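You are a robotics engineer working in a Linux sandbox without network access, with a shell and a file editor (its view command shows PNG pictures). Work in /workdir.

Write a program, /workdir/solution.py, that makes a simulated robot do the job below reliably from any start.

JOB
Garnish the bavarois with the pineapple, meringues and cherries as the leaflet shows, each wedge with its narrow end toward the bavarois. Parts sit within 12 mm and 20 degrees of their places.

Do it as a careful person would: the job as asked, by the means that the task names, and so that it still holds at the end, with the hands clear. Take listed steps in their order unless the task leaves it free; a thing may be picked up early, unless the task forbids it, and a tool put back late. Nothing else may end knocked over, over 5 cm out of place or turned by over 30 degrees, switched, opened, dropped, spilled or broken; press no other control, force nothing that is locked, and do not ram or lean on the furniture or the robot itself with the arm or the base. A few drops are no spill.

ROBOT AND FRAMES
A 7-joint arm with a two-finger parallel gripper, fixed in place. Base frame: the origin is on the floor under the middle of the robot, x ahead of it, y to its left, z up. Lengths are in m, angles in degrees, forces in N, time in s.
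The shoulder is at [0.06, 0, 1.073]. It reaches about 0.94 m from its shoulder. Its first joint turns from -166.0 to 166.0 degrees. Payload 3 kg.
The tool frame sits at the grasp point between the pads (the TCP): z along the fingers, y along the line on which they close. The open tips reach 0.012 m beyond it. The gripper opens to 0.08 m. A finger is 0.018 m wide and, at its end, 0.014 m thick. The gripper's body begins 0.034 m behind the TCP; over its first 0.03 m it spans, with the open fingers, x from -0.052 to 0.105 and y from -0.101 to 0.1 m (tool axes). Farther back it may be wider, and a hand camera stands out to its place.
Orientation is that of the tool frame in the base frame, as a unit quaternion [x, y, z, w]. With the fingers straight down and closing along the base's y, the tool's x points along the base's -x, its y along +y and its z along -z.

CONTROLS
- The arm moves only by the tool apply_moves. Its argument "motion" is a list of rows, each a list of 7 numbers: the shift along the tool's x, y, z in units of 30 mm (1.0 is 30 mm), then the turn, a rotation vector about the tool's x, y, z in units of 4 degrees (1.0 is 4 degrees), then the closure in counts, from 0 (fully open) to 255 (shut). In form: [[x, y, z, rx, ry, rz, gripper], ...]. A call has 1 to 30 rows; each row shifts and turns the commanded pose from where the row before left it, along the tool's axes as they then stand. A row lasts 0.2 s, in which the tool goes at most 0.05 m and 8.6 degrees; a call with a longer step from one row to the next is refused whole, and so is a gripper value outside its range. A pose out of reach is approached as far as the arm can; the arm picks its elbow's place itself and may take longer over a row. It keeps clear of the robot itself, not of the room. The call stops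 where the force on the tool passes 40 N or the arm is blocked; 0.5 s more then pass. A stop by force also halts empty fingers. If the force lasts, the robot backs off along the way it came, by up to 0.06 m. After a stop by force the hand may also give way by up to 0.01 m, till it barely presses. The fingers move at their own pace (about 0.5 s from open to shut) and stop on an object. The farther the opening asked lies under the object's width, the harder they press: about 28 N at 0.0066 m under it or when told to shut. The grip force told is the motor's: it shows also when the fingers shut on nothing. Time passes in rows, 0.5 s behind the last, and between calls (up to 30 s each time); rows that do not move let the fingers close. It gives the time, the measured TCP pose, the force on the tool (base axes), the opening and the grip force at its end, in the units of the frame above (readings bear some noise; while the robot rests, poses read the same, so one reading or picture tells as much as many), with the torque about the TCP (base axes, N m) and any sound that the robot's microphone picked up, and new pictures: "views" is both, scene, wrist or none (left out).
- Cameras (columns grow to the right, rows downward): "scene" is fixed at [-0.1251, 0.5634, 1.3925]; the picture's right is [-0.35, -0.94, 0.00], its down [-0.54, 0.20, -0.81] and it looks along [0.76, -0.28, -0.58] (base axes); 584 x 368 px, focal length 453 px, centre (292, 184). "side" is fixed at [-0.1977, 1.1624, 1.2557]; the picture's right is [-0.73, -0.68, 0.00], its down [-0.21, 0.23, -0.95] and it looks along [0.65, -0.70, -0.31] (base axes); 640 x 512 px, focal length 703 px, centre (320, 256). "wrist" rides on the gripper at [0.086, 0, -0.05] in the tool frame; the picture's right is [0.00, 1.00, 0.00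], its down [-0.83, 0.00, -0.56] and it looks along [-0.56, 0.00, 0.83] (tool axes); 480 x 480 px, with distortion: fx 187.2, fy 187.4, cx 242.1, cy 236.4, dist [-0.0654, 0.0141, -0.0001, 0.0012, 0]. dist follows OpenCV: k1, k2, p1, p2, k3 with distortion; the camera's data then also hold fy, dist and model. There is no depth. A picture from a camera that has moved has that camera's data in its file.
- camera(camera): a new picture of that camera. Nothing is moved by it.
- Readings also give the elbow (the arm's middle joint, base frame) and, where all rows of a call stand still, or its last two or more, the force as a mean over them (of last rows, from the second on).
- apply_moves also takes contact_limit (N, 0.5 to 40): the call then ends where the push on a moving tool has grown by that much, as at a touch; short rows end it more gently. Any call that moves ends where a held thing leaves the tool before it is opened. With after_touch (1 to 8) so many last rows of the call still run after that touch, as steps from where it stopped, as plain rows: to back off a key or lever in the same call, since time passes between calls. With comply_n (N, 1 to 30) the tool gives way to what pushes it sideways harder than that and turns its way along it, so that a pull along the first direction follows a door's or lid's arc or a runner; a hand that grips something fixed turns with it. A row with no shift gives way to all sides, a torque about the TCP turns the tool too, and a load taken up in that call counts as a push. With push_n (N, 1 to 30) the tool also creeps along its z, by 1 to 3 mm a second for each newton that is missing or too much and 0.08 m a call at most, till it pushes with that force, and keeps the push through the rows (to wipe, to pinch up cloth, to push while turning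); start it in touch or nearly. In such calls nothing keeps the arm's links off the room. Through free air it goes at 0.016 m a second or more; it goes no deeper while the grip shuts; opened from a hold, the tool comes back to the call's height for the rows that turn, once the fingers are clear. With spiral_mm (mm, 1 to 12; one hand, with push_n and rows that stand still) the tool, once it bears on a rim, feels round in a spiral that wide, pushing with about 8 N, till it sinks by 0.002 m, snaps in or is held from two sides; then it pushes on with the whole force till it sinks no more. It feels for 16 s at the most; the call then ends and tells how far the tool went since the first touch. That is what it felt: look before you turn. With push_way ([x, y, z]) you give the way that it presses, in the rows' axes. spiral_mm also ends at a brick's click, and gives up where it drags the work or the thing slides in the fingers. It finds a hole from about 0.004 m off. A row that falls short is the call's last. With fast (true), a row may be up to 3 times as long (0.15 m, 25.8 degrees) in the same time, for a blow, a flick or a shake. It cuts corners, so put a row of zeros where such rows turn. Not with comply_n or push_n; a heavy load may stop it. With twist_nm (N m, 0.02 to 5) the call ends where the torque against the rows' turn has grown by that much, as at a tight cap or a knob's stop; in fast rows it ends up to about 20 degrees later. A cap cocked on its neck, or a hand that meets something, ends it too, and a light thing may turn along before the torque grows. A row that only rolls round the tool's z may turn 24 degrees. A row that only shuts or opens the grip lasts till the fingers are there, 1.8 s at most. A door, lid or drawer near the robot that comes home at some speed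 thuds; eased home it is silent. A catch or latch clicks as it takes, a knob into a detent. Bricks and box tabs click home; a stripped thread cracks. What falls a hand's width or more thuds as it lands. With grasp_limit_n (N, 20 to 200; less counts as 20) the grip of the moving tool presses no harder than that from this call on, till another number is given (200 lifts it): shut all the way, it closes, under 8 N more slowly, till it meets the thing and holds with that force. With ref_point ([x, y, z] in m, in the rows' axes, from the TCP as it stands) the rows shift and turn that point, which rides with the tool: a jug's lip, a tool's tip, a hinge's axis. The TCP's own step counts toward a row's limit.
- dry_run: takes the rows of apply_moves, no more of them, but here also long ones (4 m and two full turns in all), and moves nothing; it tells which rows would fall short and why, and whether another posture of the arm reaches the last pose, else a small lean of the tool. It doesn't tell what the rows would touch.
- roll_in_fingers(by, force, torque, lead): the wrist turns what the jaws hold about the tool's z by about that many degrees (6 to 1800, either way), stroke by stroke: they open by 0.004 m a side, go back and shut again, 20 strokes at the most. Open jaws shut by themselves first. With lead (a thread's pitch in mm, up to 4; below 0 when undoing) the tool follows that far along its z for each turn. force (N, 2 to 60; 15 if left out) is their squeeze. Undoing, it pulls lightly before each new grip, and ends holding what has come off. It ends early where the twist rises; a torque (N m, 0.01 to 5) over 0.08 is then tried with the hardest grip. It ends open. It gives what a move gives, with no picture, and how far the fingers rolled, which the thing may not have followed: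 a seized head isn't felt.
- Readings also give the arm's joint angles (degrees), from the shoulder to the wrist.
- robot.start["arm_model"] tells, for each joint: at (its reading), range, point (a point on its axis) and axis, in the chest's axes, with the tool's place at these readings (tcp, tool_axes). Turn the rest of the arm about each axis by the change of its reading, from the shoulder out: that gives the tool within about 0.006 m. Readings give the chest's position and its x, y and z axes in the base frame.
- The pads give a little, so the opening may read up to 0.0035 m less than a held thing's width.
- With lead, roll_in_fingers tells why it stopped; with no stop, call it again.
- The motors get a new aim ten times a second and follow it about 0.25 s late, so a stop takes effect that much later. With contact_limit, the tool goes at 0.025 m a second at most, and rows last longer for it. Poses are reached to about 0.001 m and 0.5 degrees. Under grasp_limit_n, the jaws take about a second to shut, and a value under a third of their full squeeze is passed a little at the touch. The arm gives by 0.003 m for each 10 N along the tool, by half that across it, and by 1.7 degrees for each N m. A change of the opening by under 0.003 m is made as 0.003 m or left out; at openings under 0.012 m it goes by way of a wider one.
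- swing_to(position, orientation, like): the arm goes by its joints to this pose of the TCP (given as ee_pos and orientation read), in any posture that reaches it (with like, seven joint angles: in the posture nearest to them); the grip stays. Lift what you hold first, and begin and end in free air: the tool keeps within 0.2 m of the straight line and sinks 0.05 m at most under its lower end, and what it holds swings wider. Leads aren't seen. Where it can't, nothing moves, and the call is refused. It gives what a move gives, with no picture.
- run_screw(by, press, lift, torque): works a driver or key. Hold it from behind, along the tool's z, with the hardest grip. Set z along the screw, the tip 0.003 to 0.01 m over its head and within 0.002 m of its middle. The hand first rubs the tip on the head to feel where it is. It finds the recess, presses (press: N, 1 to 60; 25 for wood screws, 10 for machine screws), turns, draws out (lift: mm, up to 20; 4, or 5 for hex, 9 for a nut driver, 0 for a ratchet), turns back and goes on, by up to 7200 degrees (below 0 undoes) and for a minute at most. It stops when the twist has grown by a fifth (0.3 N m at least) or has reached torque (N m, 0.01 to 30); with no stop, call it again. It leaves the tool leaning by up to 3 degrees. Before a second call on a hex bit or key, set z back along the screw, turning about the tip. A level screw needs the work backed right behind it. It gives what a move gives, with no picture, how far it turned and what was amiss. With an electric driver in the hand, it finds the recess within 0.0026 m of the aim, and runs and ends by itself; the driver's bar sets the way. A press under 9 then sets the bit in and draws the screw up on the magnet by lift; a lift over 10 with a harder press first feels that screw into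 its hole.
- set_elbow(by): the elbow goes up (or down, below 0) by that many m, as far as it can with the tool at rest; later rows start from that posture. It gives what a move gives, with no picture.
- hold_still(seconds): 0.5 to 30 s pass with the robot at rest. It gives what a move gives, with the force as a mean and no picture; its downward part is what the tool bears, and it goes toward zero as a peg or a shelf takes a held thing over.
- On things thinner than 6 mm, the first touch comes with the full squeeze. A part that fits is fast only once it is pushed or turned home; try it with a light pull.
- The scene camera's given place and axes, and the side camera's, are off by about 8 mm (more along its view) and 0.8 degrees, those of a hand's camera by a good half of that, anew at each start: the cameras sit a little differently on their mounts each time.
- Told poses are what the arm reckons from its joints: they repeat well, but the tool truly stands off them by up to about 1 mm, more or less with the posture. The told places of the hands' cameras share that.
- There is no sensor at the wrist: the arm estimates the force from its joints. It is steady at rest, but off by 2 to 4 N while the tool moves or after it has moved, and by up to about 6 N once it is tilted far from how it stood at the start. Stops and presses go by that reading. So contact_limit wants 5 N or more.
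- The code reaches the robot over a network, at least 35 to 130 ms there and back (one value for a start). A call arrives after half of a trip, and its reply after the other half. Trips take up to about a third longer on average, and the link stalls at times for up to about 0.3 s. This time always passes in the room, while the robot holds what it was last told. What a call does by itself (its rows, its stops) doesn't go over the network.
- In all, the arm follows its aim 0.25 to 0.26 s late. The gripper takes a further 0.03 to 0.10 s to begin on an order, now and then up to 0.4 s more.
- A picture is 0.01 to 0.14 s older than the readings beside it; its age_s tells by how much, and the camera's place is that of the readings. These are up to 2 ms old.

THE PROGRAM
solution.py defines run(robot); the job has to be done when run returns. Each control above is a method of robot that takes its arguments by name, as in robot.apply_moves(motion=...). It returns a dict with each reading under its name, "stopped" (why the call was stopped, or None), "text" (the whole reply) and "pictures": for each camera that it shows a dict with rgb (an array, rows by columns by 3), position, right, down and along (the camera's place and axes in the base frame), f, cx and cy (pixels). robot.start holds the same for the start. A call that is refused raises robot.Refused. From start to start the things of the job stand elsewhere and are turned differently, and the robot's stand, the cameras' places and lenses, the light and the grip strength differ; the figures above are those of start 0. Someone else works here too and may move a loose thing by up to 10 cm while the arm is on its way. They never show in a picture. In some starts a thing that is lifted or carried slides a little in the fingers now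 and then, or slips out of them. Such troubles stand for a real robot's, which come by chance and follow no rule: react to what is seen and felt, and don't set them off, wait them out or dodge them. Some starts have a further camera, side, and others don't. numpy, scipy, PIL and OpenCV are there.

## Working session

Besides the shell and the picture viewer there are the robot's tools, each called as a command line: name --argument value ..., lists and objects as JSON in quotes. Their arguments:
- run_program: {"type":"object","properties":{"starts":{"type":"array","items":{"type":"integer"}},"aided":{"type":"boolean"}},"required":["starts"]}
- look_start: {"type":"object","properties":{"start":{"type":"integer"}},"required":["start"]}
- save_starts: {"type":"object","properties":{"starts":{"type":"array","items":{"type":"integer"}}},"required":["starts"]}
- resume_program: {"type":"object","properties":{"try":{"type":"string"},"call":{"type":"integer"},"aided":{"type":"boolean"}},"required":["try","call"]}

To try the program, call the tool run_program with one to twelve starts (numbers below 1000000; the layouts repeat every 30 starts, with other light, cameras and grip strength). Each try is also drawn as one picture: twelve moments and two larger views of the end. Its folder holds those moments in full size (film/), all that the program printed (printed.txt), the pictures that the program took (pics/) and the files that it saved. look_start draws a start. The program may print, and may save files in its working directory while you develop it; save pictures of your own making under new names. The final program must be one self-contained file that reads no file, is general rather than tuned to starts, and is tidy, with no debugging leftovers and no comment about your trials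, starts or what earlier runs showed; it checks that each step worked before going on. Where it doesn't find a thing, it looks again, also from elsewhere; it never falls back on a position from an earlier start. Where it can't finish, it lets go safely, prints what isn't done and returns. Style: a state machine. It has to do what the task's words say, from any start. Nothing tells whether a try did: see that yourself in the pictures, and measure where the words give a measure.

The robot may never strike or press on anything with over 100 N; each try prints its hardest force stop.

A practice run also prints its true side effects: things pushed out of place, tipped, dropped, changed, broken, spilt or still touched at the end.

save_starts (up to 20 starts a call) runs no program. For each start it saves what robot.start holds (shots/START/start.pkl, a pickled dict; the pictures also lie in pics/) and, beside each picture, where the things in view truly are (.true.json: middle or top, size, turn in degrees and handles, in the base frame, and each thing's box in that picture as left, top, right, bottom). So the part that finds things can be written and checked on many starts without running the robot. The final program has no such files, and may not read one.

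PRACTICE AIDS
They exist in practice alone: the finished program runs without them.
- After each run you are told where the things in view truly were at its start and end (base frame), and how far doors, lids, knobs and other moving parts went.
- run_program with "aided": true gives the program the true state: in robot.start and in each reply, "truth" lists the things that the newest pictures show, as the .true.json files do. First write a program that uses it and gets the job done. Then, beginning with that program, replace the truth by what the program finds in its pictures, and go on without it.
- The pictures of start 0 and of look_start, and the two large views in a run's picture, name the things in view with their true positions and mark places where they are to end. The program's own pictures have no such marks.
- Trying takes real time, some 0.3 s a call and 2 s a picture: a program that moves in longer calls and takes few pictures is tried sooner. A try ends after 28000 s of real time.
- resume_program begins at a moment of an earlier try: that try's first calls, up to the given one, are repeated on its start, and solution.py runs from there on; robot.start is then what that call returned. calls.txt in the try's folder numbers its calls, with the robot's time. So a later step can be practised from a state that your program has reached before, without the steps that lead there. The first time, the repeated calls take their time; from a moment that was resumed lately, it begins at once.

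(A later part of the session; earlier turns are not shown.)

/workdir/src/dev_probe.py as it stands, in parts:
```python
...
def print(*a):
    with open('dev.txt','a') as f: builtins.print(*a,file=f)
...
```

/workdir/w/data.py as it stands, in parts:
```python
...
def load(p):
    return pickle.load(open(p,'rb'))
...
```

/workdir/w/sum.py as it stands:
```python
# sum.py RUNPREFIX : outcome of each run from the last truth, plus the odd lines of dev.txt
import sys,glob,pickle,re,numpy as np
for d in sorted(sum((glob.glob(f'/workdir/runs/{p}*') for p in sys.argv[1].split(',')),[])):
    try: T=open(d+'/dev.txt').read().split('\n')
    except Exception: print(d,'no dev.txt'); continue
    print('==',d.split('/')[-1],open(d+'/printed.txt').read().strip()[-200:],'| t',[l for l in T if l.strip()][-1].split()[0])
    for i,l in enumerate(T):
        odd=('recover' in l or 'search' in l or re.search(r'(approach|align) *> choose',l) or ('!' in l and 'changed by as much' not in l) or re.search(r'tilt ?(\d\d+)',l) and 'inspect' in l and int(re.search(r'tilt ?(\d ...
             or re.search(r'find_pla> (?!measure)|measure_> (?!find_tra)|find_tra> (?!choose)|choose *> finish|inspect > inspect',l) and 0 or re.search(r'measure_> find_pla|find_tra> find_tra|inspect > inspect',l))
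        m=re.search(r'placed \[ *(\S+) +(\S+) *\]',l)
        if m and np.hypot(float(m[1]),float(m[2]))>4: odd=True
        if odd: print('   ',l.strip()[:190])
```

run_program --starts '[5,6,7,8,9,10,11,12]' --aided true

```text
start 5: the program ran to its end; ended at 416 s after 253 calls; force stops 0; side effects: none; picture: runs/027_start5/film.png
truly, at the start (base frame, m): pineapple ring middle [0.034, 0.576, 0.751], turned 6.0 degrees; pineapple wedge middle [0.096, 0.432, 0.752], turned 26.0 degrees; meringue middle [0.611, 0.621, 0.757], turned 2.0 degrees; cocktail cherry middle [0.615, 0.502, 0.753], turned 2.0 degrees; pineapple wedge middle [0.006, 0.422, 0.752], turned 106.0 degrees; meringue middle [0.521, 0.617, 0.757], turned 2.0 degrees; cocktail cherry middle [0.525, 0.499, 0.753], turned 2.0 degrees; pineapple wedge middle [0.088, 0.503, 0.752], turned -149.0 degrees; meringue middle [0.613, 0.559, 0.757], turned 2.0 degrees; cocktail cherry middle [0.617, 0.449, 0.753], turned 2.0 degrees; pineapple wedge middle [-0.002, 0.493, 0.752], turned -54.0 degrees; meringue middle [0.523, 0.555, 0.757], turned 2.0 degrees; cocktail cherry middle [0.527, 0.446, 0.753], turned 2.0 degrees; bavarois middle [0.315, 0.518, 0.779], turned 0.0 degrees; baking tray middle [0.043, 0.501, 0.746], turned 6.0 degrees
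truly, at the end (base frame, m): pineapple ring middle [0.315, 0.518, 0.825], turned -23.0 degrees; pineapple wedge middle [0.218, 0.519, 0.756], turned 178.0 degrees; meringue middle [0.385, 0.447, 0.761], turned 68.0 degrees; cocktail cherry middle [0.285, 0.489, 0.822], turned -20.0 degrees; pineapple wedge middle [0.411, 0.52, 0.756], turned 0.0 degrees; meringue middle [0.246, 0.45, 0.761], turned -14.0 degrees; cocktail cherry middle [0.286, 0.548, 0.822], turned 66.0 degrees; pineapple wedge middle [0.315, 0.617, 0.756], turned 89.0 degrees; meringue middle [0.385, 0.588, 0.761], turned -170.0 degrees; cocktail cherry middle [0.346, 0.489, 0.822], turned 60.0 degrees; pineapple wedge middle [0.315, 0.421, 0.756], turned -89.0 degrees; meringue middle [0.247, 0.588, 0.761], turned 2.0 degrees; cocktail cherry middle [0.345, 0.548, 0.822], turned -24.0 degrees; bavarois middle [0.315, 0.518, 0.779], turned 0.0 degrees; baking tray middle [0.569, 0.534, 0.746], turned 2.0 degrees; leaflet middle [0.178, 0.842, 0.873], turned -18.0 degrees
truly, parts that move: white pizza box right back ear turns from 90 (shut) to 0 (open) degrees: 0 at the start, 0 to 0 on the way, 0 at the end; white pizza box right side turns from 90 (shut) to 0 (open) degrees: 0 at the start, 0 to 0 on the way, 0 at the end; white pizza box right front ear turns from 90 (shut) to 0 (open) degrees: -0 at the start, -0 to -0 on the way, -0 at the end
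The bavarois is garnished.

start 6: the program ran to its end; ended at 405 s after 241 calls; force stops 0; side effects: none; picture: runs/027_start6/film.png
truly, at the start (base frame, m): pineapple ring middle [0.681, 0.058, 0.751], turned -82.0 degrees; pineapple wedge middle [0.539, -0.006, 0.752], turned -62.0 degrees; meringue middle [0.684, -0.577, 0.757], turned -89.0 degrees; cocktail cherry middle [0.565, -0.58, 0.753], turned -89.0 degrees; pineapple wedge middle [0.527, 0.083, 0.752], turned 18.0 degrees; meringue middle [0.682, -0.487, 0.757], turned -89.0 degrees; cocktail cherry middle [0.563, -0.49, 0.753], turned -89.0 degrees; pineapple wedge middle [0.61, 0.003, 0.752], turned 123.0 degrees; meringue middle [0.622, -0.579, 0.757], turned -89.0 degrees; cocktail cherry middle [0.512, -0.581, 0.753], turned -89.0 degrees; pineapple wedge middle [0.598, 0.092, 0.752], turned -142.0 degrees; meringue middle [0.62, -0.489, 0.757], turned -89.0 degrees; cocktail cherry middle [0.51, -0.491, 0.753], turned -89.0 degrees; bavarois middle [0.618, -0.265, 0.779], turned -90.0 degrees
truly, at the end (base frame, m): pineapple ring middle [0.62, -0.267, 0.825], turned -112.0 degrees; pineapple wedge middle [0.617, -0.171, 0.756], turned 88.0 degrees; meringue middle [0.548, -0.335, 0.761], turned 11.0 degrees; cocktail cherry middle [0.588, -0.236, 0.823], turned -110.0 degrees; pineapple wedge middle [0.618, -0.363, 0.756], turned -90.0 degrees; meringue middle [0.688, -0.336, 0.761], turned 78.0 degrees; cocktail cherry middle [0.588, -0.295, 0.823], turned -32.0 degrees; pineapple wedge middle [0.714, -0.267, 0.756], turned 1.0 degrees; meringue middle [0.686, -0.197, 0.761], turned -173.0 degrees; cocktail cherry middle [0.648, -0.296, 0.822],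 turned -121.0 degrees; pineapple wedge middle [0.521, -0.266, 0.756], turned 179.0 degrees; meringue middle [0.549, -0.196, 0.761], turned 6.0 degrees; cocktail cherry middle [0.647, -0.236, 0.822], turned -31.0 degrees; bavarois middle [0.618, -0.265, 0.779], turned -90.0 degrees; baking tray middle [0.598, -0.534, 0.746], turned -89.0 degrees; leaflet middle [0.942, -0.098, 0.873], turned -71.0 degrees
The bavarois is garnished.

start 7: the program ran to its end; ended at 414 s after 226 calls; force stops 0; side effects: none; picture: runs/027_start7/film.png
truly, at the start (base frame, m): pineapple ring middle [-0.012, 0.631, 0.751], turned 6.0 degrees; pineapple wedge middle [0.05, 0.487, 0.752], turned 26.0 degrees; meringue middle [0.586, 0.656, 0.757], turned 1.0 degrees; cocktail cherry middle [0.588, 0.537, 0.753], turned 1.0 degrees; pineapple wedge middle [-0.04, 0.477, 0.752], turned 106.0 degrees; meringue middle [0.496, 0.655, 0.757], turned 1.0 degrees; cocktail cherry middle [0.498, 0.536, 0.753], turned 1.0 degrees; pineapple wedge middle [0.042, 0.559, 0.752], turned -149.0 degrees; meringue middle [0.587, 0.594, 0.757], turned 1.0 degrees; cocktail cherry middle [0.588, 0.484, 0.753], turned 1.0 degrees; pineapple wedge middle [-0.048, 0.549, 0.752], turned -54.0 degrees; meringue middle [0.497, 0.593, 0.757], turned 1.0 degrees; cocktail cherry middle [0.498, 0.483, 0.753], turned 1.0 degrees; bavarois middle [0.265, 0.568, 0.779], turned 0.0 degrees
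truly, at the end (base frame, m): pineapple ring middle [-0.012, 0.631, 0.751], turned 6.0 degrees; pineapple wedge middle [0.168, 0.571, 0.756], turned -180.0 degrees; meringue middle [0.586, 0.656, 0.757], turned 1.0 degrees; cocktail cherry middle [0.588, 0.537, 0.753], turned 1.0 degrees; pineapple wedge middle [0.267, 0.667, 0.756], turned 92.0 degrees; meringue middle [0.496, 0.655, 0.757], turned 1.0 degrees; cocktail cherry middle [0.498, 0.536, 0.753], turned 1.0 degrees; pineapple wedge middle [0.364, 0.568, 0.756], turned -2.0 degrees; meringue middle [0.587, 0.594, 0.757], turned 1.0 degrees; cocktail cherry middle [0.588, 0.484, 0.753], turned 1.0 degrees; pineapple wedge middle [-0.052, 0.557, 0.752], turned -113.0 degrees; meringue middle [0.497, 0.593, 0.757], turned 1.0 degrees; cocktail cherry middle [0.498, 0.483, 0.753], turned 1.0 degrees; bavarois middle [0.265, 0.568, 0.779], turned 0.0 degrees; baking tray middle [-0.003, 0.557, 0.746], turned 6.0 degrees; baking tray middle [0.542, 0.57, 0.746], turned 1.0 degrees
Not done; still to be placed: 1 of 4 (wedge), 4 of 4 (meringue), 1 of 1 (ring), 4 of 4 (cherry).

start 8: the program ran to its end; ended at 430 s after 245 calls; force stops 0; side effects: none; picture: runs/027_start8/film.png
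truly, at the start (base frame, m): pineapple ring middle [0.367, 0.45, 0.751], turned -47.0 degrees; pineapple wedge middle [0.289, 0.315, 0.752], turned -27.0 degrees; meringue middle [0.822, 0.025, 0.757], turned -46.0 degrees; cocktail cherry middle [0.737, -0.058, 0.753], turned -46.0 degrees; pineapple wedge middle [0.227, 0.38, 0.752], turned 53.0 degrees; meringue middle [0.759, 0.089, 0.757], turned -46.0 degrees; cocktail cherry middle [0.674, 0.006, 0.753], turned -46.0 degrees; pineapple wedge middle [0.341, 0.364, 0.752], turned 158.0 degrees; meringue middle [0.778, -0.018, 0.757], turned -46.0 degrees; cocktail cherry middle [0.699, -0.095, 0.753], turned -46.0 degrees; pineapple wedge middle [0.28, 0.43, 0.752], turned -107.0 degrees; meringue middle [0.714, 0.046, 0.757], turned -46.0 degrees; cocktail cherry middle [0.636, -0.031, 0.753], turned -46.0 degrees; bavarois middle [0.554, 0.179, 0.779], turned -45.0 degrees; baking tray middle [0.73, -0.002, 0.746], turned -46.0 degrees
truly, at the end (base frame, m): pineapple ring middle [0.555, 0.178, 0.825], turned -75.0 degrees; pineapple wedge middle [0.486, 0.11, 0.756], turned -136.0 degrees; meringue middle [0.555, 0.079, 0.761], turned 149.0 degrees; cocktail cherry middle [0.554, 0.137, 0.823], turned 27.0 degrees; pineapple wedge middle [0.486, 0.247, 0.756], turned 134.0 degrees; meringue middle [0.456, 0.177, 0.761], turned 92.0 degrees; cocktail cherry middle [0.554, 0.221, 0.822], turned 22.0 degrees; pineapple wedge middle [0.625, 0.109, 0.756], turned -44.0 degrees; meringue middle [0.653, 0.178, 0.761], turned -125.0 degrees; cocktail cherry middle [0.512, 0.178, 0.822], turned -74.0 degrees; pineapple wedge middle [0.623, 0.247, 0.756], turned 48.0 degrees; meringue middle [0.554, 0.277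, 0.761], turned 40.0 degrees; cocktail cherry middle [0.596, 0.178, 0.822], turned -75.0 degrees; bavarois middle [0.554, 0.179, 0.779], turned -45.0 degrees; baking tray middle [0.73, -0.002, 0.746], turned -46.0 degrees; leaflet middle [0.676, 0.444, 0.873], turned -49.0 degrees
The bavarois is garnished.

start 9: the program ran to its end; ended at 432 s after 237 calls; force stops 0; side effects: none; picture: runs/027_start9/film.png
truly, at the start (base frame, m): pineapple ring middle [0.451, 0.527, 0.751], turned -62.0 degrees; pineapple wedge middle [0.339, 0.418, 0.752], turned -42.0 degrees; meringue middle [0.9, 0.074, 0.757], turned -42.0 degrees; cocktail cherry middle [0.82, -0.014, 0.753], turned -42.0 degrees; pineapple wedge middle [0.297, 0.497, 0.752], turned 38.0 degrees; meringue middle [0.834, 0.134, 0.757], turned -42.0 degrees; cocktail cherry middle [0.754, 0.046, 0.753], turned -42.0 degrees; pineapple wedge middle [0.403, 0.451, 0.752], turned 143.0 degrees; meringue middle [0.858, 0.028, 0.757], turned -42.0 degrees; cocktail cherry middle [0.784, -0.054, 0.753], turned -42.0 degrees; pineapple wedge middle [0.361, 0.531, 0.752], turned -122.0 degrees; meringue middle [0.792, 0.088, 0.757], turned -42.0 degrees; cocktail cherry middle [0.718, 0.007, 0.753], turned -42.0 degrees
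truly, at the end (base frame, m): pineapple ring middle [0.625, 0.25, 0.825], turned -62.0 degrees; pineapple wedge middle [0.557, 0.181, 0.756], turned -136.0 degrees; meringue middle [0.623, 0.15, 0.761], turned 103.0 degrees; cocktail cherry middle [0.625, 0.292, 0.823], turned 22.0 degrees; pineapple wedge middle [0.694, 0.179, 0.756], turned -45.0 degrees; meringue middle [0.723, 0.249, 0.761], turned 117.0 degrees; cocktail cherry middle [0.583, 0.249, 0.822], turned -72.0 degrees; pineapple wedge middle [0.556, 0.319, 0.756], turned 135.0 degrees; meringue middle [0.526, 0.25, 0.761], turned -38.0 degrees; cocktail cherry middle [0.667, 0.249, 0.822], turned -74.0 degrees; pineapple wedge middle [0.695, 0.319, 0.756], turned 44.0 degrees; meringue middle [0.626, 0.348, 0.761], turned -40.0 degrees; cocktail cherry middle [0.625, 0.208, 0.822], turned 15.0 degrees; bavarois middle [0.624, 0.25, 0.779], turned -45.0 degrees; leaflet middle [0.735, 0.558, 0.873], turned -44.0 degrees; baking tray middle [0.385, 0.492, 0.746], turned -62.0 degrees
The bavarois is garnished.

start 10: the program ran to its end; ended at 399 s after 244 calls; force stops 0; side effects: none; picture: runs/027_start10/film.png
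truly, at the start (base frame, m): pineapple ring middle [0.021, 0.632, 0.751], turned 13.0 degrees; pineapple wedge middle [0.099, 0.497, 0.752], turned 33.0 degrees; meringue middle [0.615, 0.634, 0.757], turned 3.0 degrees; cocktail cherry middle [0.621, 0.515, 0.753], turned 3.0 degrees; pineapple wedge middle [0.011, 0.476, 0.752], turned 113.0 degrees; meringue middle [0.525, 0.629, 0.757], turned 3.0 degrees; cocktail cherry middle [0.531, 0.511, 0.753], turned 3.0 degrees; pineapple wedge middle [0.082, 0.567, 0.752], turned -142.0 degrees; meringue middle [0.618, 0.572, 0.757], turned 3.0 degrees; cocktail cherry middle [0.624, 0.462, 0.753], turned 3.0 degrees; pineapple wedge middle [-0.005, 0.546, 0.752], turned -47.0 degrees; meringue middle [0.528, 0.567, 0.757], turned 3.0 degrees; cocktail cherry middle [0.534, 0.458, 0.753], turned 3.0 degrees; bavarois middle [0.315, 0.568, 0.779], turned 0.0 degrees; baking tray middle [0.574, 0.547, 0.746], turned 3.0 degrees
truly, at the end (base frame, m): pineapple ring middle [0.317, 0.569, 0.825], turned -8.0 degrees; pineapple wedge middle [0.413, 0.569, 0.756], turned -1.0 degrees; meringue middle [0.385, 0.5, 0.761], turned 94.0 degrees; cocktail cherry middle [0.345, 0.539, 0.822], turned 66.0 degrees; pineapple wedge middle [0.217, 0.566, 0.756], turned 178.0 degrees; meringue middle [0.246, 0.499, 0.761], turned -11.0 degrees; cocktail cherry middle [0.286, 0.538, 0.822], turned -23.0 degrees; pineapple wedge middle [0.316, 0.668, 0.756], turned 90.0 degrees; meringue middle [0.384, 0.638, 0.761], turned -168.0 degrees; cocktail cherry middle [0.345, 0.598, 0.822], turned -37.0 degrees; pineapple wedge middle [0.316, 0.472, 0.756], turned -89.0 degrees; meringue middle [0.246, 0.638, 0.761], turned -2.0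 degrees; cocktail cherry middle [0.286, 0.597, 0.822], turned 60.0 degrees; bavarois middle [0.315, 0.568, 0.779], turned 0.0 degrees; baking tray middle [0.574, 0.547, 0.746], turned 3.0 degrees; leaflet middle [0.19, 0.831, 0.873], turned -2.0 degrees
The bavarois is garnished.

start 11: the program ran to its end; ended at 394 s after 244 calls; force stops 0; side effects: none; picture: runs/027_start11/film.png
truly, at the start (base frame, m): pineapple ring middle [0.381, 0.537, 0.751], turned -33.0 degrees; pineapple wedge middle [0.337, 0.387, 0.752], turned -13.0 degrees; meringue middle [0.838, 0.095, 0.757], turned -41.0 degrees; cocktail cherry middle [0.761, 0.004, 0.753], turned -41.0 degrees; pineapple wedge middle [0.262, 0.436, 0.752], turned 67.0 degrees; meringue middle [0.77, 0.153, 0.757], turned -41.0 degrees; cocktail cherry middle [0.692, 0.063, 0.753], turned -41.0 degrees; pineapple wedge middle [0.376, 0.447, 0.752], turned 172.0 degrees; meringue middle [0.798, 0.048, 0.757], turned -41.0 degrees; cocktail cherry middle [0.726, -0.036, 0.753], turned -41.0 degrees; pineapple wedge middle [0.301, 0.496, 0.752], turned -93.0 degrees; meringue middle [0.729, 0.106, 0.757], turned -41.0 degrees; cocktail cherry middle [0.658, 0.023, 0.753], turned -41.0 degrees; bavarois middle [0.554, 0.25, 0.779], turned -45.0 degrees; baking tray middle [0.749, 0.059, 0.746], turned -41.0 degrees
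truly, at the end (base frame, m): pineapple ring middle [0.553, 0.25, 0.825], turned -58.0 degrees; pineapple wedge middle [0.485, 0.32, 0.756], turned 134.0 degrees; meringue middle [0.553, 0.149, 0.761], turned 21.0 degrees; cocktail cherry middle [0.554, 0.291, 0.822], turned 35.0 degrees; pineapple wedge middle [0.623, 0.319, 0.756], turned 46.0 degrees; meringue middle [0.455, 0.251, 0.761], turned 147.0 degrees; cocktail cherry middle [0.553, 0.208, 0.822], turned 19.0 degrees; pineapple wedge middle [0.622, 0.181, 0.756], turned -46.0 degrees; meringue middle [0.651, 0.25, 0.761], turned -135.0 degrees; cocktail cherry middle [0.595, 0.25, 0.822], turned -72.0 degrees; pineapple wedge middle [0.484, 0.182, 0.756], turned -136.0 degrees; meringue middle [0.555, 0.349, 0.761], turned 15.0 degrees; cocktail cherry middle [0.511, 0.25, 0.822], turned -74.0 degrees; bavarois middle [0.554, 0.25, 0.779], turned -45.0 degrees; leaflet middle [0.669, 0.584, 0.873], turned -50.0 degrees; baking tray middle [0.34, 0.474, 0.746], turned -33.0 degrees
truly, parts that move: white pizza box right side turns from 90 (shut) to 0 (open) degrees: 0 at the start, 0 to 0 on the way, 0 at the end
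The bavarois is garnished.

start 12: the program ran to its end; ended at 411 s after 245 calls; force stops 0; side effects: none; picture: runs/027_start12/film.png
truly, at the start (base frame, m): pineapple ring middle [0.035, 0.58, 0.751], turned 9.0 degrees; pineapple wedge middle [0.102, 0.439, 0.752], turned 29.0 degrees; meringue middle [0.686, 0.593, 0.757], turned 12.0 degrees; cocktail cherry middle [0.71, 0.476, 0.753], turned 12.0 degrees; pineapple wedge middle [0.014, 0.425, 0.752], turned 109.0 degrees; meringue middle [0.598, 0.574, 0.757], turned 12.0 degrees; cocktail cherry middle [0.622, 0.458, 0.753], turned 12.0 degrees; pineapple wedge middle [0.092, 0.51, 0.752], turned -146.0 degrees; meringue middle [0.698, 0.532, 0.757], turned 12.0 degrees; cocktail cherry middle [0.721, 0.424, 0.753], turned 12.0 degrees; pineapple wedge middle [0.003, 0.497, 0.752], turned -51.0 degrees; meringue middle [0.61, 0.514, 0.757], turned 12.0 degrees; cocktail cherry middle [0.633, 0.406, 0.753], turned 12.0 degrees
truly, at the end (base frame, m): pineapple ring middle [0.365, 0.519, 0.825], turned -26.0 degrees; pineapple wedge middle [0.269, 0.519, 0.756], turned 180.0 degrees; meringue middle [0.437, 0.447, 0.761], turned 94.0 degrees; cocktail cherry middle [0.336, 0.549, 0.822], turned 90.0 degrees; pineapple wedge middle [0.464, 0.518, 0.756], turned 1.0 degrees; meringue middle [0.435, 0.589, 0.761], turned 113.0 degrees; cocktail cherry middle [0.395, 0.489, 0.822], turned 82.0 degrees; pineapple wedge middle [0.366, 0.618, 0.756], turned 95.0 degrees; meringue middle [0.296, 0.59, 0.761], turned -43.0 degrees; cocktail cherry middle [0.395, 0.548, 0.822], turned -30.0 degrees; pineapple wedge middle [0.365, 0.423, 0.756], turned -89.0 degrees; meringue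 middle [0.297, 0.451, 0.761], turned 98.0 degrees; cocktail cherry middle [0.336, 0.489, 0.822], turned -30.0 degrees; bavarois middle [0.365, 0.518, 0.779], turned 0.0 degrees; baking tray middle [0.659, 0.5, 0.746], turned 12.0 degrees; leaflet middle [0.18, 0.802, 0.873], turned -6.0 degrees
The bavarois is garnished.
```

```bash
cd /workdir; python3 w/sum.py 027; grep -n "" runs/027_start7/dev.txt | cut -c1-200 | sed -n '20,48p'
```

```text
== 027_start10 The bavarois is garnished. | t 399
    135   76 choose  > search
    145   76 search  > choose    n 4414
== 027_start11 The bavarois is garnished. | t 394
    212  122 approach> choose   err [-39.4 -36.5] n 4414
== 027_start12 The bavarois is garnished. | t 411
== 027_start5 The bavarois is garnished. | t 416
    ! carry 58.4 [0.4152, 0.5177, 0.7826] [0.8, 0.7, 1.5] 0.0213 0.0 ['stopped in row 2: the held thing left the tool; the commanded pose is now the measured one']
    64   32 inspect > choose   placed [7.7 4.5] y-2 n 4414
== 027_start6 The bavarois is garnished. | t 405
== 027_start7 Not done; still to be placed: 1 of 4 (wedge), 4 of 4 (meringue), 1 of 1 (ring), 4 of 4 (cherry). | t 414
    ! grasp 49.5 [-0.0399, 0.4795, 0.7683] [0.8, 0.5, -2.1] 0.0384 0.0 ["out of reach, approached as far as the arm can: row 4 (row 4: the arm would meet the robot's body; short by 0.004 m and 1
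    ! hover 120.8 [-0.0463, 0.5497, 0.8246] [0.8, -0.6, -1.5] 0.0384 0.1 ["out of reach, approached as far as the arm can: row 16 (row 16: the arm would meet the robot's body; short by 0.006 m a
    121   63 approach> recover  err [-1.1 -1. ] y2 n 4414
    ! recover 124.9 [-0.0607, 0.5684, 0.8728] [1.9, 0.5, -1.3] 0.0384 0.0 ["out of reach, approached as far as the arm can: row 4 (row 4: the arm would meet the robot's body; short by 0.011 m an
    125   64 recover > choose    n 4414
    ! hover 127.1 [-0.0474, 0.5484, 0.8243] [-0.6, -0.9, -1.3] 0.0384 0.0 ["out of reach, approached as far as the arm can: row 5 (row 5: the arm would meet the robot's body; short by 0.006 m an
    127   68 approach> recover  err [ 0.2 -0.2] y2 n 4414
    ! recover 131.2 [-0.0632, 0.5664, 0.8731] [1.2, -0.3, -1.7] 0.0384 0.1 ["out of reach, approached as far as the arm can: row 4 (row 4: the arm would meet the robot's body; short by 0.011 m a
    131   69 recover > choose    n 4414
    ! hover 133.4 [-0.0463, 0.548, 0.8234] [0.7, 0.2, -1.3] 0.0384 0.1 ["out of reach, approached as far as the arm can: row 5 (row 5: the arm would meet the robot's body; short by 0.005 m and 0
    133   73 approach> recover  err [-0.2 -0.2] y2 n 4414
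    ! recover 137.5 [-0.0625, 0.5666, 0.8734] [0.3, -0.1, -1.2] 0.0384 0.1 ["out of reach, approached as far as the arm can: row 4 (row 4: the arm would meet the robot's body; short by 0.01 m an
    138   74 recover > choose    n 4414
    145   78 approach> choose   err [ 0.2 -0.2] y2 n 4414
    154   80 approach> choose   err [ 1.9 -0.6] y-12 n 4414
    164   83 approach> choose   err [-0.6 -1. ] y2 n 4414
    174   86 approach> choose   err [ 2.3 -0.6] y-12 n 4414
    ! near 182.4 [-0.0486, 0.5524, 0.7839] [1.6, 1.3, -1.0] 0.0384 0.1 ["out of reach, approached as far as the arm can: row 3 (row 3: the arm would meet the robot's body; short by 0.004 m and 0
    182   91 align   > recover  err [ 0.3 -1.8] y2 n 4414
    188   92 recover > choose    n 4414
    199   96 approach> choose   err [-1.  -0.6] y2 n 4414
    209   99 approach> choose   err [ 2.  -0.6] y-12 n 4414
    ! hover 215.6 [-0.0465, 0.5482, 0.8187] [-0.7, -0.7, -2.5] 0.0384 0.2 ["out of reach, approached as far as the arm can: row 17 (row 17: the arm would meet the robot's body; short by 0.0 m an
    216  102 approach> recover  err [-0.9 -1. ] y2 n 4414
    ! recover 219.6 [-0.0644, 0.5698, 0.8726] [3.0, -1.7, -2.0] 0.0384 0.0 ["out of reach, approached as far as the arm can: row 4 (row 4: the arm would meet the robot's body; short by 0.014 m a
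    220  103 recover > choose    n 4414
    ! carry 239.3 [-0.05, 0.562, 0.7846] [1.3, -0.6, -2.2] 0.0232 11.3 ['stops so far: 1', "stopped in row 14: the arm was blocked (arm near the robot's body); the commanded pose is now the meas
    239  114 carry   > recover  open 23.2/11.3 rel [-1.4 -0.9  8.2] tilt 0
    ! recover 240.8 [-0.0495, 0.5593, 0.7849] [-0.1, 0.8, -1.5] 0.0232 11.5 ['stops so far: 2', "stopped in row 5: the arm was blocked (arm near the robot's body); the commanded pose is now the 
    ! recover 241.4 [-0.0496, 0.5595, 0.785] [0.0, 0.9, -1.4] 0.0232 11.5 ['stops so far: 3', "stopped in row 1: the arm was blocked (arm near the robot's body); the commanded pose is now the me
    ! recover 242.0 [-0.0496, 0.5594, 0.785] [0.0, 0.9, -1.3] 0.0232 11.5 ['stops so far: 4', "stopped in row 1: the arm was blocked (arm near the robot's body); the commanded pose is now the me
    ! recover 243.0 [-0.0496, 0.5594, 0.785] [0.1, 0.9, -1.2] 0.0384 0.1 ['stops so far: 4']
    ! recover 243.6 [-0.0496, 0.5594, 0.785] [0.0, 0.8, -1.4] 0.0384 0.0 ['stops so far: 5', "stopped in row 1: the arm was blocked (arm near the robot's body); the commanded pose is now the mea
    ! recover 244.3 [-0.0496, 0.5594, 0.785] [-0.1, 1.0, -1.2] 0.0384 0.1 ['stops so far: 6', "stopped in row 1: the arm was blocked (arm near the robot's body); the commanded pose is now the me
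    244  115 recover > choose    n 3414
    244  122 choose  > search
    ! search 245.7 [-0.0496, 0.5594, 0.785] [-0.2, 0.9, -1.5] 0.0384 0.1 ['stops so far: 7', "stopped in row 1: the arm was blocked (arm near the robot's body); the commanded pose is now the mea
    ! search 247.0 [-0.0496, 0.5594, 0.785] [0.0, 0.8, -1.2] 0.0384 0.1 ['stops so far: 8', "stopped in row 1: the arm was blocked (arm near the robot's body); the commanded pose is now the meas
    ! search 248.3 [-0.0496, 0.5594, 0.785] [-0.1, 1.0, -1.5] 0.0384 0.0 ['stops so far: 9', "stopped in row 1: the arm was blocked (arm near the robot's body); the commanded pose is now the mea
    ! search 249.7 [-0.0496, 0.5594, 0.7849] [1.2, 2.2, -0.8] 0.0384 0.0 ['stops so far: 10', "stopped in row 1: the arm was blocked (arm near the robot's body); the commanded pose is now the me
    ! search 251.0 [-0.0496, 0.5594, 0.785] [1.3, 2.0, -0.9] 0.0384 0.1 ['stops so far: 11', "stopped in row 1: the arm was blocked (arm near the robot's body); the commanded pose is now the mea
    ! search 252.3 [-0.0496, 0.5594, 0.785] [1.3, 2.2, -0.9] 0.0384 0.0 ['stops so far: 12', "stopped in row 1: the arm was blocked (arm near the robot's body); the commanded pose is now the mea
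    ! search 253.6 [-0.0496, 0.5594, 0.785] [1.3, 2.2, -0.6] 0.0384 0.1 ['stops so far: 13', "stopped in row 1: the arm was blocked (arm near the robot's body); the commanded pose is now the mea
    ! search 254.9 [-0.0496, 0.5594, 0.785] [1.4, 2.0, -0.5] 0.0384 0.1 ['stops so far: 14', "stopped in row 1: the arm was blocked (arm near the robot's body); the commanded pose is now the mea
    ! search 259.0 [0.2585, 0.635, 0.8431] [0.4, 1.2, -0.5] 0.0384 0.0 ['stops so far: 14']
    ! search 262.1 [0.1107, 0.5619, 0.8431] [-0.6, 1.3, -1.1] 0.0384 0.0 ['stops so far: 14']
    ! search 266.6 [0.1644, 0.4131, 0.8431] [0.3, 0.0, -1.1] 0.0384 0.1 ['stops so far: 14']
    ! search 271.0 [0.3142, 0.4879, 0.8432] [-1.6, 1.9, -2.5] 0.0384 0.0 ['stops so far: 14']
    ! search 274.8 [0.4493, 0.5441, 0.9429] [-1.5, 0.7, -1.9] 0.0384 0.2 ['stops so far: 14']
    ! search 277.7 [0.3827, 0.7083, 0.9426] [-1.0, 1.7, -2.0] 0.0384 0.1 ['stops so far: 14']
    ! search 281.3 [0.2162, 0.7697, 0.9424] [-1.4, 0.8, -2.2] 0.0384 0.0 ['stops so far: 14']
    ! search 284.0 [0.051, 0.6869, 0.943] [1.1, 0.3, -2.1] 0.0384 0.0 ['stops so far: 14']
    ! search 288.2 [-0.0153, 0.506, 0.9432] [-1.3, 1.9, -2.3] 0.0384 0.0 ['stops so far: 14']
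    288  122 search  > choose    n 4414
    ! hover 297.1 [-0.0525, 0.5591, 0.8327] [0.8, 0.2, -2.0] 0.0384 0.2 ["out of reach, approached as far as the arm can: row 18 (row 18: the arm would meet the robot's body; short by 0.017 m an
    297  156 approach> recover  err [-0.4 -1.7] y0 n 4414
    ! recover 297.9 [-0.0525, 0.5591, 0.833] [0.9, 0.0, -1.8] 0.0384 0.0 ['stops so far: 14']
    ! recover 299.3 [-0.0522, 0.5595, 0.8724] [1.0, 0.6, -2.8] 0.0384 0.0 ['stops so far: 14']
    ! recover 300.5 [-0.0753, 0.568, 0.8732] [0.5, 0.1, -1.3] 0.0384 0.0 ["out of reach, approached as far as the arm can: row 3 (row 3: the arm would meet the robot's body; short by 0.022 m and
    300  157 recover > choose    n 4414
    ! hover 303.9 [-0.0744, 0.5678, 0.8734] [-1.0, 2.0, -1.4] 0.0384 0.0 ["out of reach, approached as far as the arm can: row 2 (row 2: the arm would meet the robot's body; short by 0.007 m and
    304  161 approach> recover  err [-0.4 -0.5] y0 n 4414
    ! recover 304.9 [-0.0743, 0.5677, 0.8733] [-1.0, 2.1, -1.3] 0.0384 0.0 ['stops so far: 14']
    ! recover 306.3 [-0.0739, 0.5679, 0.9135] [0.9, 1.3, -3.0] 0.0384 0.1 ['stops so far: 14']
    ! recover 307.3 [-0.0852, 0.5714, 0.9135] [-0.7, 0.2, 0.0] 0.0384 0.0 ["out of reach, approached as far as the arm can: row 2 (row 2: the arm would meet the robot's body; short by 0.012 m an
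    307  162 recover > choose    n 4414
    ! hover 313.7 [-0.0517, 0.5566, 0.8803] [0.2, 0.7, -2.7] 0.0384 0.1 ["out of reach, approached as far as the arm can: row 17 (row 17: the arm would meet the robot's body; short by 0.03 m and
    314  166 approach> recover  err [-0.9 -0.5] y-2 n 4414
    ! recover 314.5 [-0.0519, 0.5565, 0.8802] [0.1, 0.6, -2.3] 0.0384 0.1 ['stops so far: 14']
    ! recover 315.9 [-0.0518, 0.5566, 0.9204] [2.2, -0.5, -2.4] 0.0384 0.1 ['stops so far: 14']
    ! recover 318.5 [-0.0298, 0.6226, 0.8736] [1.2, 1.5, -1.0] 0.0384 0.1 ['stops so far: 14']
    318  167 recover > choose    n 4414
    ! hover 327.5 [-0.052, 0.5564, 0.8132] [2.1, 0.2, 0.2] 0.0384 0.1 ['stops so far: 14']
    ! near 329.4 [-0.0514, 0.5575, 0.7805] [1.3, 1.6, -1.7] 0.0384 0.0 ['stops so far: 14']
    ! grasp 331.3 [-0.0515, 0.5585, 0.7745] [0.4, -0.5, -2.1] 0.0384 0.1 ["out of reach, approached as far as the arm can: row 3 (row 3: the arm would meet the robot's body; short by 0.004 m and
    ! grasp 332.5 [-0.051, 0.5582, 0.7696] [1.5, 0.0, -1.8] 0.0384 0.2 ["out of reach, approached as far as the arm can: row 3 (row 3: the arm would meet the robot's body; short by 0.003 m and 0
    332  175 grasp   > recover  open 38.4/0.2 rel [-1.5 -0.4 17.6] tilt 0
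    ! recover 333.2 [-0.051, 0.5582, 0.7697] [1.4, 0.1, -1.8] 0.0384 0.1 ['stops so far: 14']
    ! recover 334.6 [-0.051, 0.5582, 0.8094] [1.3, 0.7, -0.3] 0.0384 0.1 ['stops so far: 14']
    ! recover 336.6 [-0.0739, 0.4918, 0.8733] [0.0, 1.4, -0.1] 0.0384 0.0 ['stops so far: 14']
    337  177 recover > choose    n 4414
    ! hover 342.3 [-0.0658, 0.5233, 0.8734] [1.0, 2.0, -0.3] 0.0384 0.1 ["out of reach, approached as far as the arm can: row 8 (row 8: the arm would meet the robot's body; short by 0.002 m and 
    342  181 approach> recover  err [-0.9 -0.7] y0 n 4414
    ! recover 343.1 [-0.0655, 0.5229, 0.8731] [-0.4, 1.4, -1.0] 0.0384 0.0 ['stops so far: 14']
    ! recover 344.5 [-0.0656, 0.5228, 0.9131] [1.1, 0.5, -1.5] 0.0384 0.1 ['stops so far: 14']
    ! recover 346.5 [-0.1157, 0.4739, 0.8733] [0.0, -2.0, -0.3] 0.0384 0.1 ['stops so far: 14']
    346  182 recover > choose    n 4414
    ! hover 352.7 [-0.0951, 0.5042, 0.8729] [1.4, -0.9, -1.6] 0.0384 0.1 ["out of reach, approached as far as the arm can: row 14 (row 14: the arm would meet the robot's body; short by 0.001 m a
    ! hover 353.4 [-0.0961, 0.5043, 0.8739] [0.3, 1.5, -1.8] 0.0384 0.0 ["out of reach, approached as far as the arm can: row 1 (row 1: the arm would meet the robot's body; short by 0.002 m and 
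    353  186 approach> recover  err [-1.7 -0.3] y0 n 4414
    ! recover 354.2 [-0.096, 0.5043, 0.8739] [0.0, 1.4, -1.8] 0.0384 0.0 ['stops so far: 14']
    ! recover 355.6 [-0.0958, 0.5044, 0.9139] [-0.1, -1.1, -1.9] 0.0384 0.0 ['stops so far: 14']
    ! recover 357.2 [-0.1213, 0.5283, 0.9141] [0.9, 0.2, -2.2] 0.0384 0.0 ["out of reach, approached as far as the arm can: row 3 (row 3: the arm would meet the robot's body; short by 0.012 m an
    357  188 recover > choose    n 3514
    357  192 choose  > search
    ! search 358.7 [-0.121, 0.528, 0.914] [2.5, 0.2, 0.4] 0.0384 0.1 ["out of reach, approached as far as the arm can: row 2 (row 2: the arm would meet the robot's body; short by 0.007 m and 1.0
    ! search 360.2 [-0.1204, 0.5396, 0.9138] [1.9, 1.7, 0.7] 0.0384 0.2 ["out of reach, approached as far as the arm can: row 2 (row 2: the arm would meet the robot's body; short by 0.012 m and 
    ! search 361.7 [-0.1182, 0.5431, 0.9141] [-0.2, -1.2, 1.4] 0.0384 0.0 ["out of reach, approached as far as the arm can: row 2 (row 2: the arm would meet the robot's body; short by 0.022 m an
    ! search 363.3 [-0.1229, 0.5439, 0.9144] [2.3, -0.2, -1.0] 0.0384 0.2 ["out of reach, approached as far as the arm can: row 2 (row 2: the arm would meet the robot's body; short by 0.027 m an
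    ! search 364.8 [-0.1228, 0.5439, 0.9143] [2.2, -0.3, -0.8] 0.0384 0.0 ["out of reach, approached as far as the arm can: row 2 (row 2: the arm would meet the robot's body; short by 0.02 m and
    ! search 366.4 [-0.1222, 0.5468, 0.9141] [0.8, -1.7, -1.4] 0.0384 0.0 ["out of reach, approached as far as the arm can: row 2 (row 2: the arm would meet the robot's body; short by 0.021 m an
    366  192 search  > choose    n 4414
    ! hover 370.7 [-0.1089, 0.5489, 0.914] [0.8, 1.1, -2.3] 0.0384 0.1 ['stops so far: 17', "stopped in row 4: the arm was blocked (arm near the robot's body); the commanded pose is now the meas
    371  204 approach> recover  err [1.2 5.4] y-107 n 4414
    ! recover 371.5 [-0.1093, 0.5485, 0.9138] [-0.3, 1.2, -2.3] 0.0384 0.1 ['stops so far: 17']
    ! recover 372.9 [-0.1091, 0.5488, 0.9535] [1.7, 1.9, -0.9] 0.0384 0.0 ['stops so far: 17']
    ! recover 374.6 [-0.1264, 0.5646, 0.9536] [0.0, 1.4, -1.5] 0.0384 0.0 ["out of reach, approached as far as the arm can: row 3 (row 3: the arm would meet the robot's body; short by 0.023 m an
    375  205 recover > choose    n 4414
    ! hover 382.8 [-0.049, 0.5574, 0.8133] [-0.6, 1.5, -0.8] 0.0384 0.1 ['stops so far: 17']
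    ! near 384.8 [-0.0492, 0.5591, 0.778] [0.8, 0.7, -0.6] 0.0384 0.1 ['stops so far: 17']
    ! grasp 386.7 [-0.0504, 0.5593, 0.774] [0.0, 0.9, -1.4] 0.0384 0.0 ["out of reach, approached as far as the arm can: row 3 (row 3: the arm would meet the robot's body; short by 0.003 m and 0
    ! grasp 387.9 [-0.0504, 0.5587, 0.7691] [2.6, 1.2, 0.3] 0.0384 0.1 ["out of reach, approached as far as the arm can: row 3 (row 3: the arm would meet the robot's body; short by 0.003 m and 0
    388  213 grasp   > recover  open 38.4/0.1 rel [-2.2 -0.8 17.1] tilt 0
    ! recover 388.6 [-0.0505, 0.5588, 0.7693] [2.5, 1.3, 0.5] 0.0384 0.1 ['stops so far: 17']
    ! recover 390.0 [-0.0511, 0.5586, 0.8091] [1.0, 1.3, -1.2] 0.0384 0.1 ['stops so far: 17']
    ! recover 392.1 [-0.0729, 0.4921, 0.873] [-0.5, 0.1, -0.4] 0.0384 0.1 ['stops so far: 17']
    392  215 recover > choose    n 4414
    ! hover 398.4 [-0.0642, 0.5258, 0.8737] [-0.4, 0.5, -1.8] 0.0384 0.2 ["out of reach, approached as far as the arm can: row 9 (row 9: the arm would meet the robot's body; short by 0.005 m and
    398  219 approach> recover  err [-0.8 -1. ] y-2 n 4414
    ! recover 399.2 [-0.0641, 0.5258, 0.8736] [-0.6, 0.5, -1.7] 0.0384 0.1 ['stops so far: 17']
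    ! recover 400.6 [-0.0644, 0.5256, 0.9133] [1.8, 0.1, -2.4] 0.0384 0.1 ['stops so far: 17']
    ! recover 402.8 [-0.1148, 0.4775, 0.8728] [1.3, 1.6, -0.5] 0.0384 0.0 ['stops so far: 17']
    403  220 recover > choose    n 4414
    ! hover 409.3 [-0.0945, 0.5057, 0.8726] [0.4, 0.0, -1.1] 0.0384 0.0 ["out of reach, approached as far as the arm can: row 14 (row 14: the arm would meet the robot's body; short by 0.002 m an
    ! hover 410.1 [-0.0947, 0.5057, 0.8728] [1.3, 0.7, -0.7] 0.0384 0.1 ["out of reach, approached as far as the arm can: row 1 (row 1: the arm would meet the robot's body; short by 0.002 m and 
    410  224 approach> recover  err [-1.7 -0.6] y0 n 4414
    ! finish 414.1 [0.2656, 0.5683, 0.9678] [0.5, 0.8, 0.1] 0.0384 0.2 ['stops so far: 17']
== 027_start8 The bavarois is garnished. | t 430
    70   33 approach> choose   err [14.3 47.6] y16 n 3414
    70   35 choose  > search
    79   35 search  > choose    n 4414
    82   41 approach> choose   err [0.4 0.6] y2 n 3414
    82   43 choose  > search
    85   43 search  > choose    n 4414
== 027_start9 The bavarois is garnished. | t 431
    274  145 approach> choose   err [-60.   16.8] n 4414
20:   97   49 approach> align    err [ 0.4 -0.7] y0 n 4414
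21:   99   51 align   > grasp    err [ 0.8 -0.5] y0 n 4414
22:  104   53 grasp   > carry    open 24.5/13.4 rel [-1.4 -0.7  8.7] tilt 0
23:  110   56 carry   > place    open 24.5/13.5 rel [-1.4 -0.4  8.7] tilt 1
24:  114   57 place   > inspect  
25:  116   61 inspect > choose   placed [1.  0.4] y1 n 4414
26:  116   63 choose  > approach wedge [-0.047  0.55   0.744] -> [0.264 0.471 0.748] cost 0.97 lean -20 h 19.4 turn 23 22
27:   ! hover 120.8 [-0.0463, 0.5497, 0.8246] [0.8, -0.6, -1.5] 0.0384 0.1 ["out of reach, approached as far as the arm can: row 16 (row 16: the arm would meet the robot's body; short by 0.006 m and 0
28:  121   63 approach> recover  err [-1.1 -1. ] y2 n 4414
29:   ! recover 124.9 [-0.0607, 0.5684, 0.8728] [1.9, 0.5, -1.3] 0.0384 0.0 ["out of reach, approached as far as the arm can: row 4 (row 4: the arm would meet the robot's body; short by 0.011 m and 6.
30:  125   64 recover > choose    n 4414
31:  125   68 choose  > approach wedge [-0.048  0.549  0.744] -> [0.264 0.471 0.748] cost 1.48 lean -20 h 19.4 turn 22 22
32:   ! hover 127.1 [-0.0474, 0.5484, 0.8243] [-0.6, -0.9, -1.3] 0.0384 0.0 ["out of reach, approached as far as the arm can: row 5 (row 5: the arm would meet the robot's body; short by 0.006 m and 0.
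33:  127   68 approach> recover  err [ 0.2 -0.2] y2 n 4414
34:   ! recover 131.2 [-0.0632, 0.5664, 0.8731] [1.2, -0.3, -1.7] 0.0384 0.1 ["out of reach, approached as far as the arm can: row 4 (row 4: the arm would meet the robot's body; short by 0.011 m and 6
35:  131   69 recover > choose    n 4414
36:  131   73 choose  > approach wedge [-0.048  0.549  0.744] -> [0.264 0.471 0.748] cost 1.98 lean -20 h 19.4 turn 22 22
37:   ! hover 133.4 [-0.0463, 0.548, 0.8234] [0.7, 0.2, -1.3] 0.0384 0.1 ["out of reach, approached as far as the arm can: row 5 (row 5: the arm would meet the robot's body; short by 0.005 m and 0.0 d
38:  133   73 approach> recover  err [-0.2 -0.2] y2 n 4414
39:   ! recover 137.5 [-0.0625, 0.5666, 0.8734] [0.3, -0.1, -1.2] 0.0384 0.1 ["out of reach, approached as far as the arm can: row 4 (row 4: the arm would meet the robot's body; short by 0.01 m and 5.
40:  138   74 recover > choose    n 4414
41:  138   78 choose  > approach wedge [-0.048  0.549  0.744] -> [-0.044  0.52   0.744] cost 1.01 lean 0 h 14.0 turn -67 22
42:  145   78 approach> choose   err [ 0.2 -0.2] y2 n 4414
43:  145   80 choose  > approach wedge [-0.05   0.55   0.744] -> [0.043 0.563 0.744] cost 1.04 lean 0 h 14.0 turn 126 46
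44:  154   80 approach> choose   err [ 1.9 -0.6] y-12 n 4414
45:  154   83 choose  > approach wedge [-0.047  0.55   0.744] -> [-0.044  0.52   0.744] cost 1.51 lean 0 h 14.0 turn -67 22
46:  164   83 approach> choose   err [-0.6 -1. ] y2 n 4414
47:  164   86 choose  > approach wedge [-0.05   0.55   0.744] -> [-0.002  0.559  0.744] cost 1.54 lean 0 h 14.0 turn 127 42
48:  174   86 approach> choose   err [ 2.3 -0.6] y-12 n 4414
```

```bash
cd /workdir && grep -m3 "robot's body" runs/027_start7/dev.txt | cut -c1-600; ls runs/027_start7/ runs/027_start7/film; python3 - <<'E'
import pickle,numpy as np
for s in range(30):
    d=pickle.load(open(f'shots/{s}/start.pkl','rb'))
    print(s,{k:np.round(v['position'],3).tolist() for k,v in d['pictures'].items() if k!='wrist'})
L=pickle.load(open('runs/027_start7/log.pkl','rb'))
print(L[0][1]['pictures']['scene']['position'])
for i in (63,64,65,91,114): print(L[i][0],L[i][1]['text'][:900],'\n')
E
```

```text
   ! grasp 49.5 [-0.0399, 0.4795, 0.7683] [0.8, 0.5, -2.1] 0.0384 0.0 ["out of reach, approached as far as the arm can: row 4 (row 4: the arm would meet the robot's body; short by 0.004 m and 1.0 degrees)"]
   ! hover 120.8 [-0.0463, 0.5497, 0.8246] [0.8, -0.6, -1.5] 0.0384 0.1 ["out of reach, approached as far as the arm can: row 16 (row 16: the arm would meet the robot's body; short by 0.006 m and 0.0 degrees)"]
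   ! recover 124.9 [-0.0607, 0.5684, 0.8728] [1.9, 0.5, -1.3] 0.0384 0.0 ["out of reach, approached as far as the arm can: row 4 (row 4: the arm would meet the robot's body; short by 0.011 m and 6.0 degrees)"]
runs/027_start7/:
calls.txt
dev.txt
film
film.png
log.pkl
pics
printed.txt
solution.py

runs/027_start7/film:
00_0s.png
01_27s.png
02_57s.png
03_76s.png
04_102s.png
05_123s.png
06_164s.png
07_197s.png
08_247s.png
09_297s.png
10_371s.png
11_414s.png
0 {'scene': [-0.125, 0.563, 1.392], 'side': [-0.198, 1.162, 1.256]}
1 {'scene': [0.717, 0.106, 1.672], 'side': [-0.623, 0.52, 1.202]}
2 {'scene': [0.104, 0.116, 1.789], 'side': [-0.224, 0.787, 1.138]}
3 {'scene': [0.439, 0.533, 2.226], 'side': [-0.527, 0.383, 1.303]}
4 {'scene': [0.704, -0.064, 1.706], 'side': [-0.599, 0.134, 1.124]}
5 {'scene': [0.76, 0.687, 1.652], 'side': [0.718, -0.241, 1.112]}
6 {'scene': [0.099, 0.343, 1.448], 'side': [0.755, 0.621, 1.153]}
7 {'scene': [0.224, 0.621, 1.887], 'side': [-0.648, 0.439, 1.314]}
8 {'scene': [0.336, 0.072, 1.776], 'side': [-0.309, 0.43, 1.142]}
9 {'scene': [0.3, 0.066, 1.79], 'side': [-0.322, 0.308, 1.228]}
10 {'scene': [-0.333, 0.361, 1.486], 'side': [-0.301, 0.99, 1.233]}
11 {'scene': [0.38, 0.114, 1.792], 'side': [-0.355, 0.304, 1.058]}
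12 {'scene': [0.859, 0.016, 1.611], 'side': [-0.805, 0.051, 1.323]}
13 {'scene': [-0.442, 0.373, 1.369], 'side': [0.368, 0.223, 1.789]}
14 {'scene': [0.847, -0.234, 1.457], 'side': [-0.575, 0.503, 1.082]}
15 {'scene': [-0.128, 0.632, 1.429], 'side': [-0.683, 0.367, 1.138]}
16 {'scene': [-0.14, 0.7, 1.416], 'side': [0.387, 0.042, 1.822]}
17 {'scene': [0.676, 0.017, 1.652], 'side': [-0.908, 0.281, 1.335]}
18 {'scene': [-0.071, 0.397, 1.566], 'side': [-0.118, 0.738, 1.073]}
19 {'scene': [0.72, -0.111, 1.46], 'side': [-0.549, 0.586, 1.254]}
20 {'scene': [-0.34, 0.171, 1.494], 'side': [-0.535, 0.695, 1.235]}
21 {'scene': [-0.375, 0.179, 1.508], 'side': [-0.602, 0.736, 1.156]}
22 {'scene': [0.821, -0.158, 1.141], 'side': [-0.51, 0.241, 1.141]}
23 {'scene': [0.289, 0.025, 1.8], 'side': [-0.228, 0.505, 1.22]}
24 {'scene': [-0.008, 0.249, 1.658], 'side': [0.007, 0.878, 1.208]}
25 {'scene': [-0.019, -0.735, 1.512], 'side': [-0.033, 0.456, 1.063]}
26 {'scene': [0.819, -0.137, 1.973], 'side': [-0.984, 0.254, 1.222]}
27 {'scene': [0.501, 0.664, 1.759], 'side': [-0.452, 0.184, 1.248]}
28 {'scene': [0.145, 0.328, 1.608], 'side': [0.86, 0.446, 1.288]}
29 {'scene': [-0.248, 0.375, 1.406], 'side': [0.129, 0.999, 1.127]}
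[0.2237 0.6206 1.8869]
hover clock: 120.8
ee_pos: [-0.0463, 0.5497, 0.8246]
orientation: [0.868, -0.464, -0.154, -0.082]
ft_force: [0.8, -0.6, -1.5]
torque: [0.16, 0.28, 0.2]
opening: 0.0384
grasp_force: 0.1
joint angles: [-57.5, -26.0, 163.7, 129.6, 65.9, 13.3, -78.0]
elbow: [-0.033, 0.189, 1.322]
out of reach, approached as far as the arm can: row 16 (row 16: the arm would meet the robot's body; short by 0.006 m and 0.0 degrees)
joints allow a turn about the tool's z of: [0.0, -130.0]
chest position: [0.0001, 0.0001, 1.0731]
chest axes: [[1.0, 0.0, 0.0], [0.0, 1.0, -0.0001], [0.0, 0.0001, 1.0]] 

recover clock: 121.6
ee_pos: [-0.0463, 0.5495, 0.8249]
orientation: [0.868, -0.464, -0.154, -0.082]
ft_force: [0.9, -0.4, -1.2]
mean force: [0.92, -0.46, -1.16]
torque: [0.13, 0.28, 0.22]
opening: 0.0384
grasp_force: 0.0
joint angles: [-57.5, -26.0, 163.6, 129.7, 65.8, 13.3, -77.9]
elbow: [-0.033, 0.189, 1.322]
joints allow a turn about the tool's z of: [0.0, -130.0]
chest position: [0.0001, 0.0, 1.0731]
chest axes: [[1.0, 0.0, 0.0], [0.0, 1.0, 0.0], [0.0, 0.0, 1.0]] 

recover clock: 123.0
ee_pos: [-0.046, 0.5498, 0.8644]
orientation: [0.868, -0.464, -0.154, -0.082]
ft_force: [-0.7, 1.9, -3.0]
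torque: [-0.18, 0.03, 0.21]
opening: 0.0384
grasp_force: 0.0
joint angles: [-44.6, -21.9, 149.5, 131.7, 61.2, 18.5, -72.2]
elbow: [-0.042, 0.159, 1.3399]
joints allow a turn about the tool's z of: [0.0, -140.0]
chest position: [0.0001, 0.0, 1.0731]
chest axes: [[1.0, 0.0, 0.0], [0.0, 1.0, 0.0], [0.0, 0.0, 1.0]] 

near clock: 182.4
ee_pos: [-0.0486, 0.5524, 0.7839]
orientation: [0.461, 0.878, -0.061, 0.116]
ft_force: [1.6, 1.3, -1.0]
torque: [-0.07, 0.29, 0.18]
opening: 0.0384
grasp_force: 0.1
joint angles: [-61.5, -36.6, 163.5, 111.9, 6.3, 47.0, -205.5]
elbow: [-0.0402, 0.233, 1.2789]
out of reach, approached as far as the arm can: row 3 (row 3: the arm would meet the robot's body; short by 0.004 m and 0.0 degrees)
joints allow a turn about the tool's z of: [0.0, 0.0]
chest position: [0.0001, 0.0, 1.0731]
chest axes: [[1.0, 0.0, 0.0], [0.0, 1.0, 0.0], [0.0, 0.0, 1.0]] 

carry clock: 239.3
ee_pos: [-0.05, 0.562, 0.7846]
orientation: [0.903, 0.41, -0.117, 0.053]
ft_force: [1.3, -0.6, -2.2]
torque: [0.0, 0.21, 0.08]
opening: 0.0232
grasp_force: 11.3
joint angles: [-58.9, -37.9, 156.9, 111.6, 35.5, 48.2, -154.9]
elbow: [-0.044, 0.2339, 1.276]
joints allow a turn about the tool's z of: [0.0, -50.0]
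chest position: [0.0001, 0.0, 1.0731]
chest axes: [[1.0, 0.0, 0.0], [0.0, 1.0, 0.0], [0.0, 0.0, 1.0]]
stops so far: 1
stopped in row 14: the arm was blocked (arm near the robot's body); the commanded pose is now the measured one 
```

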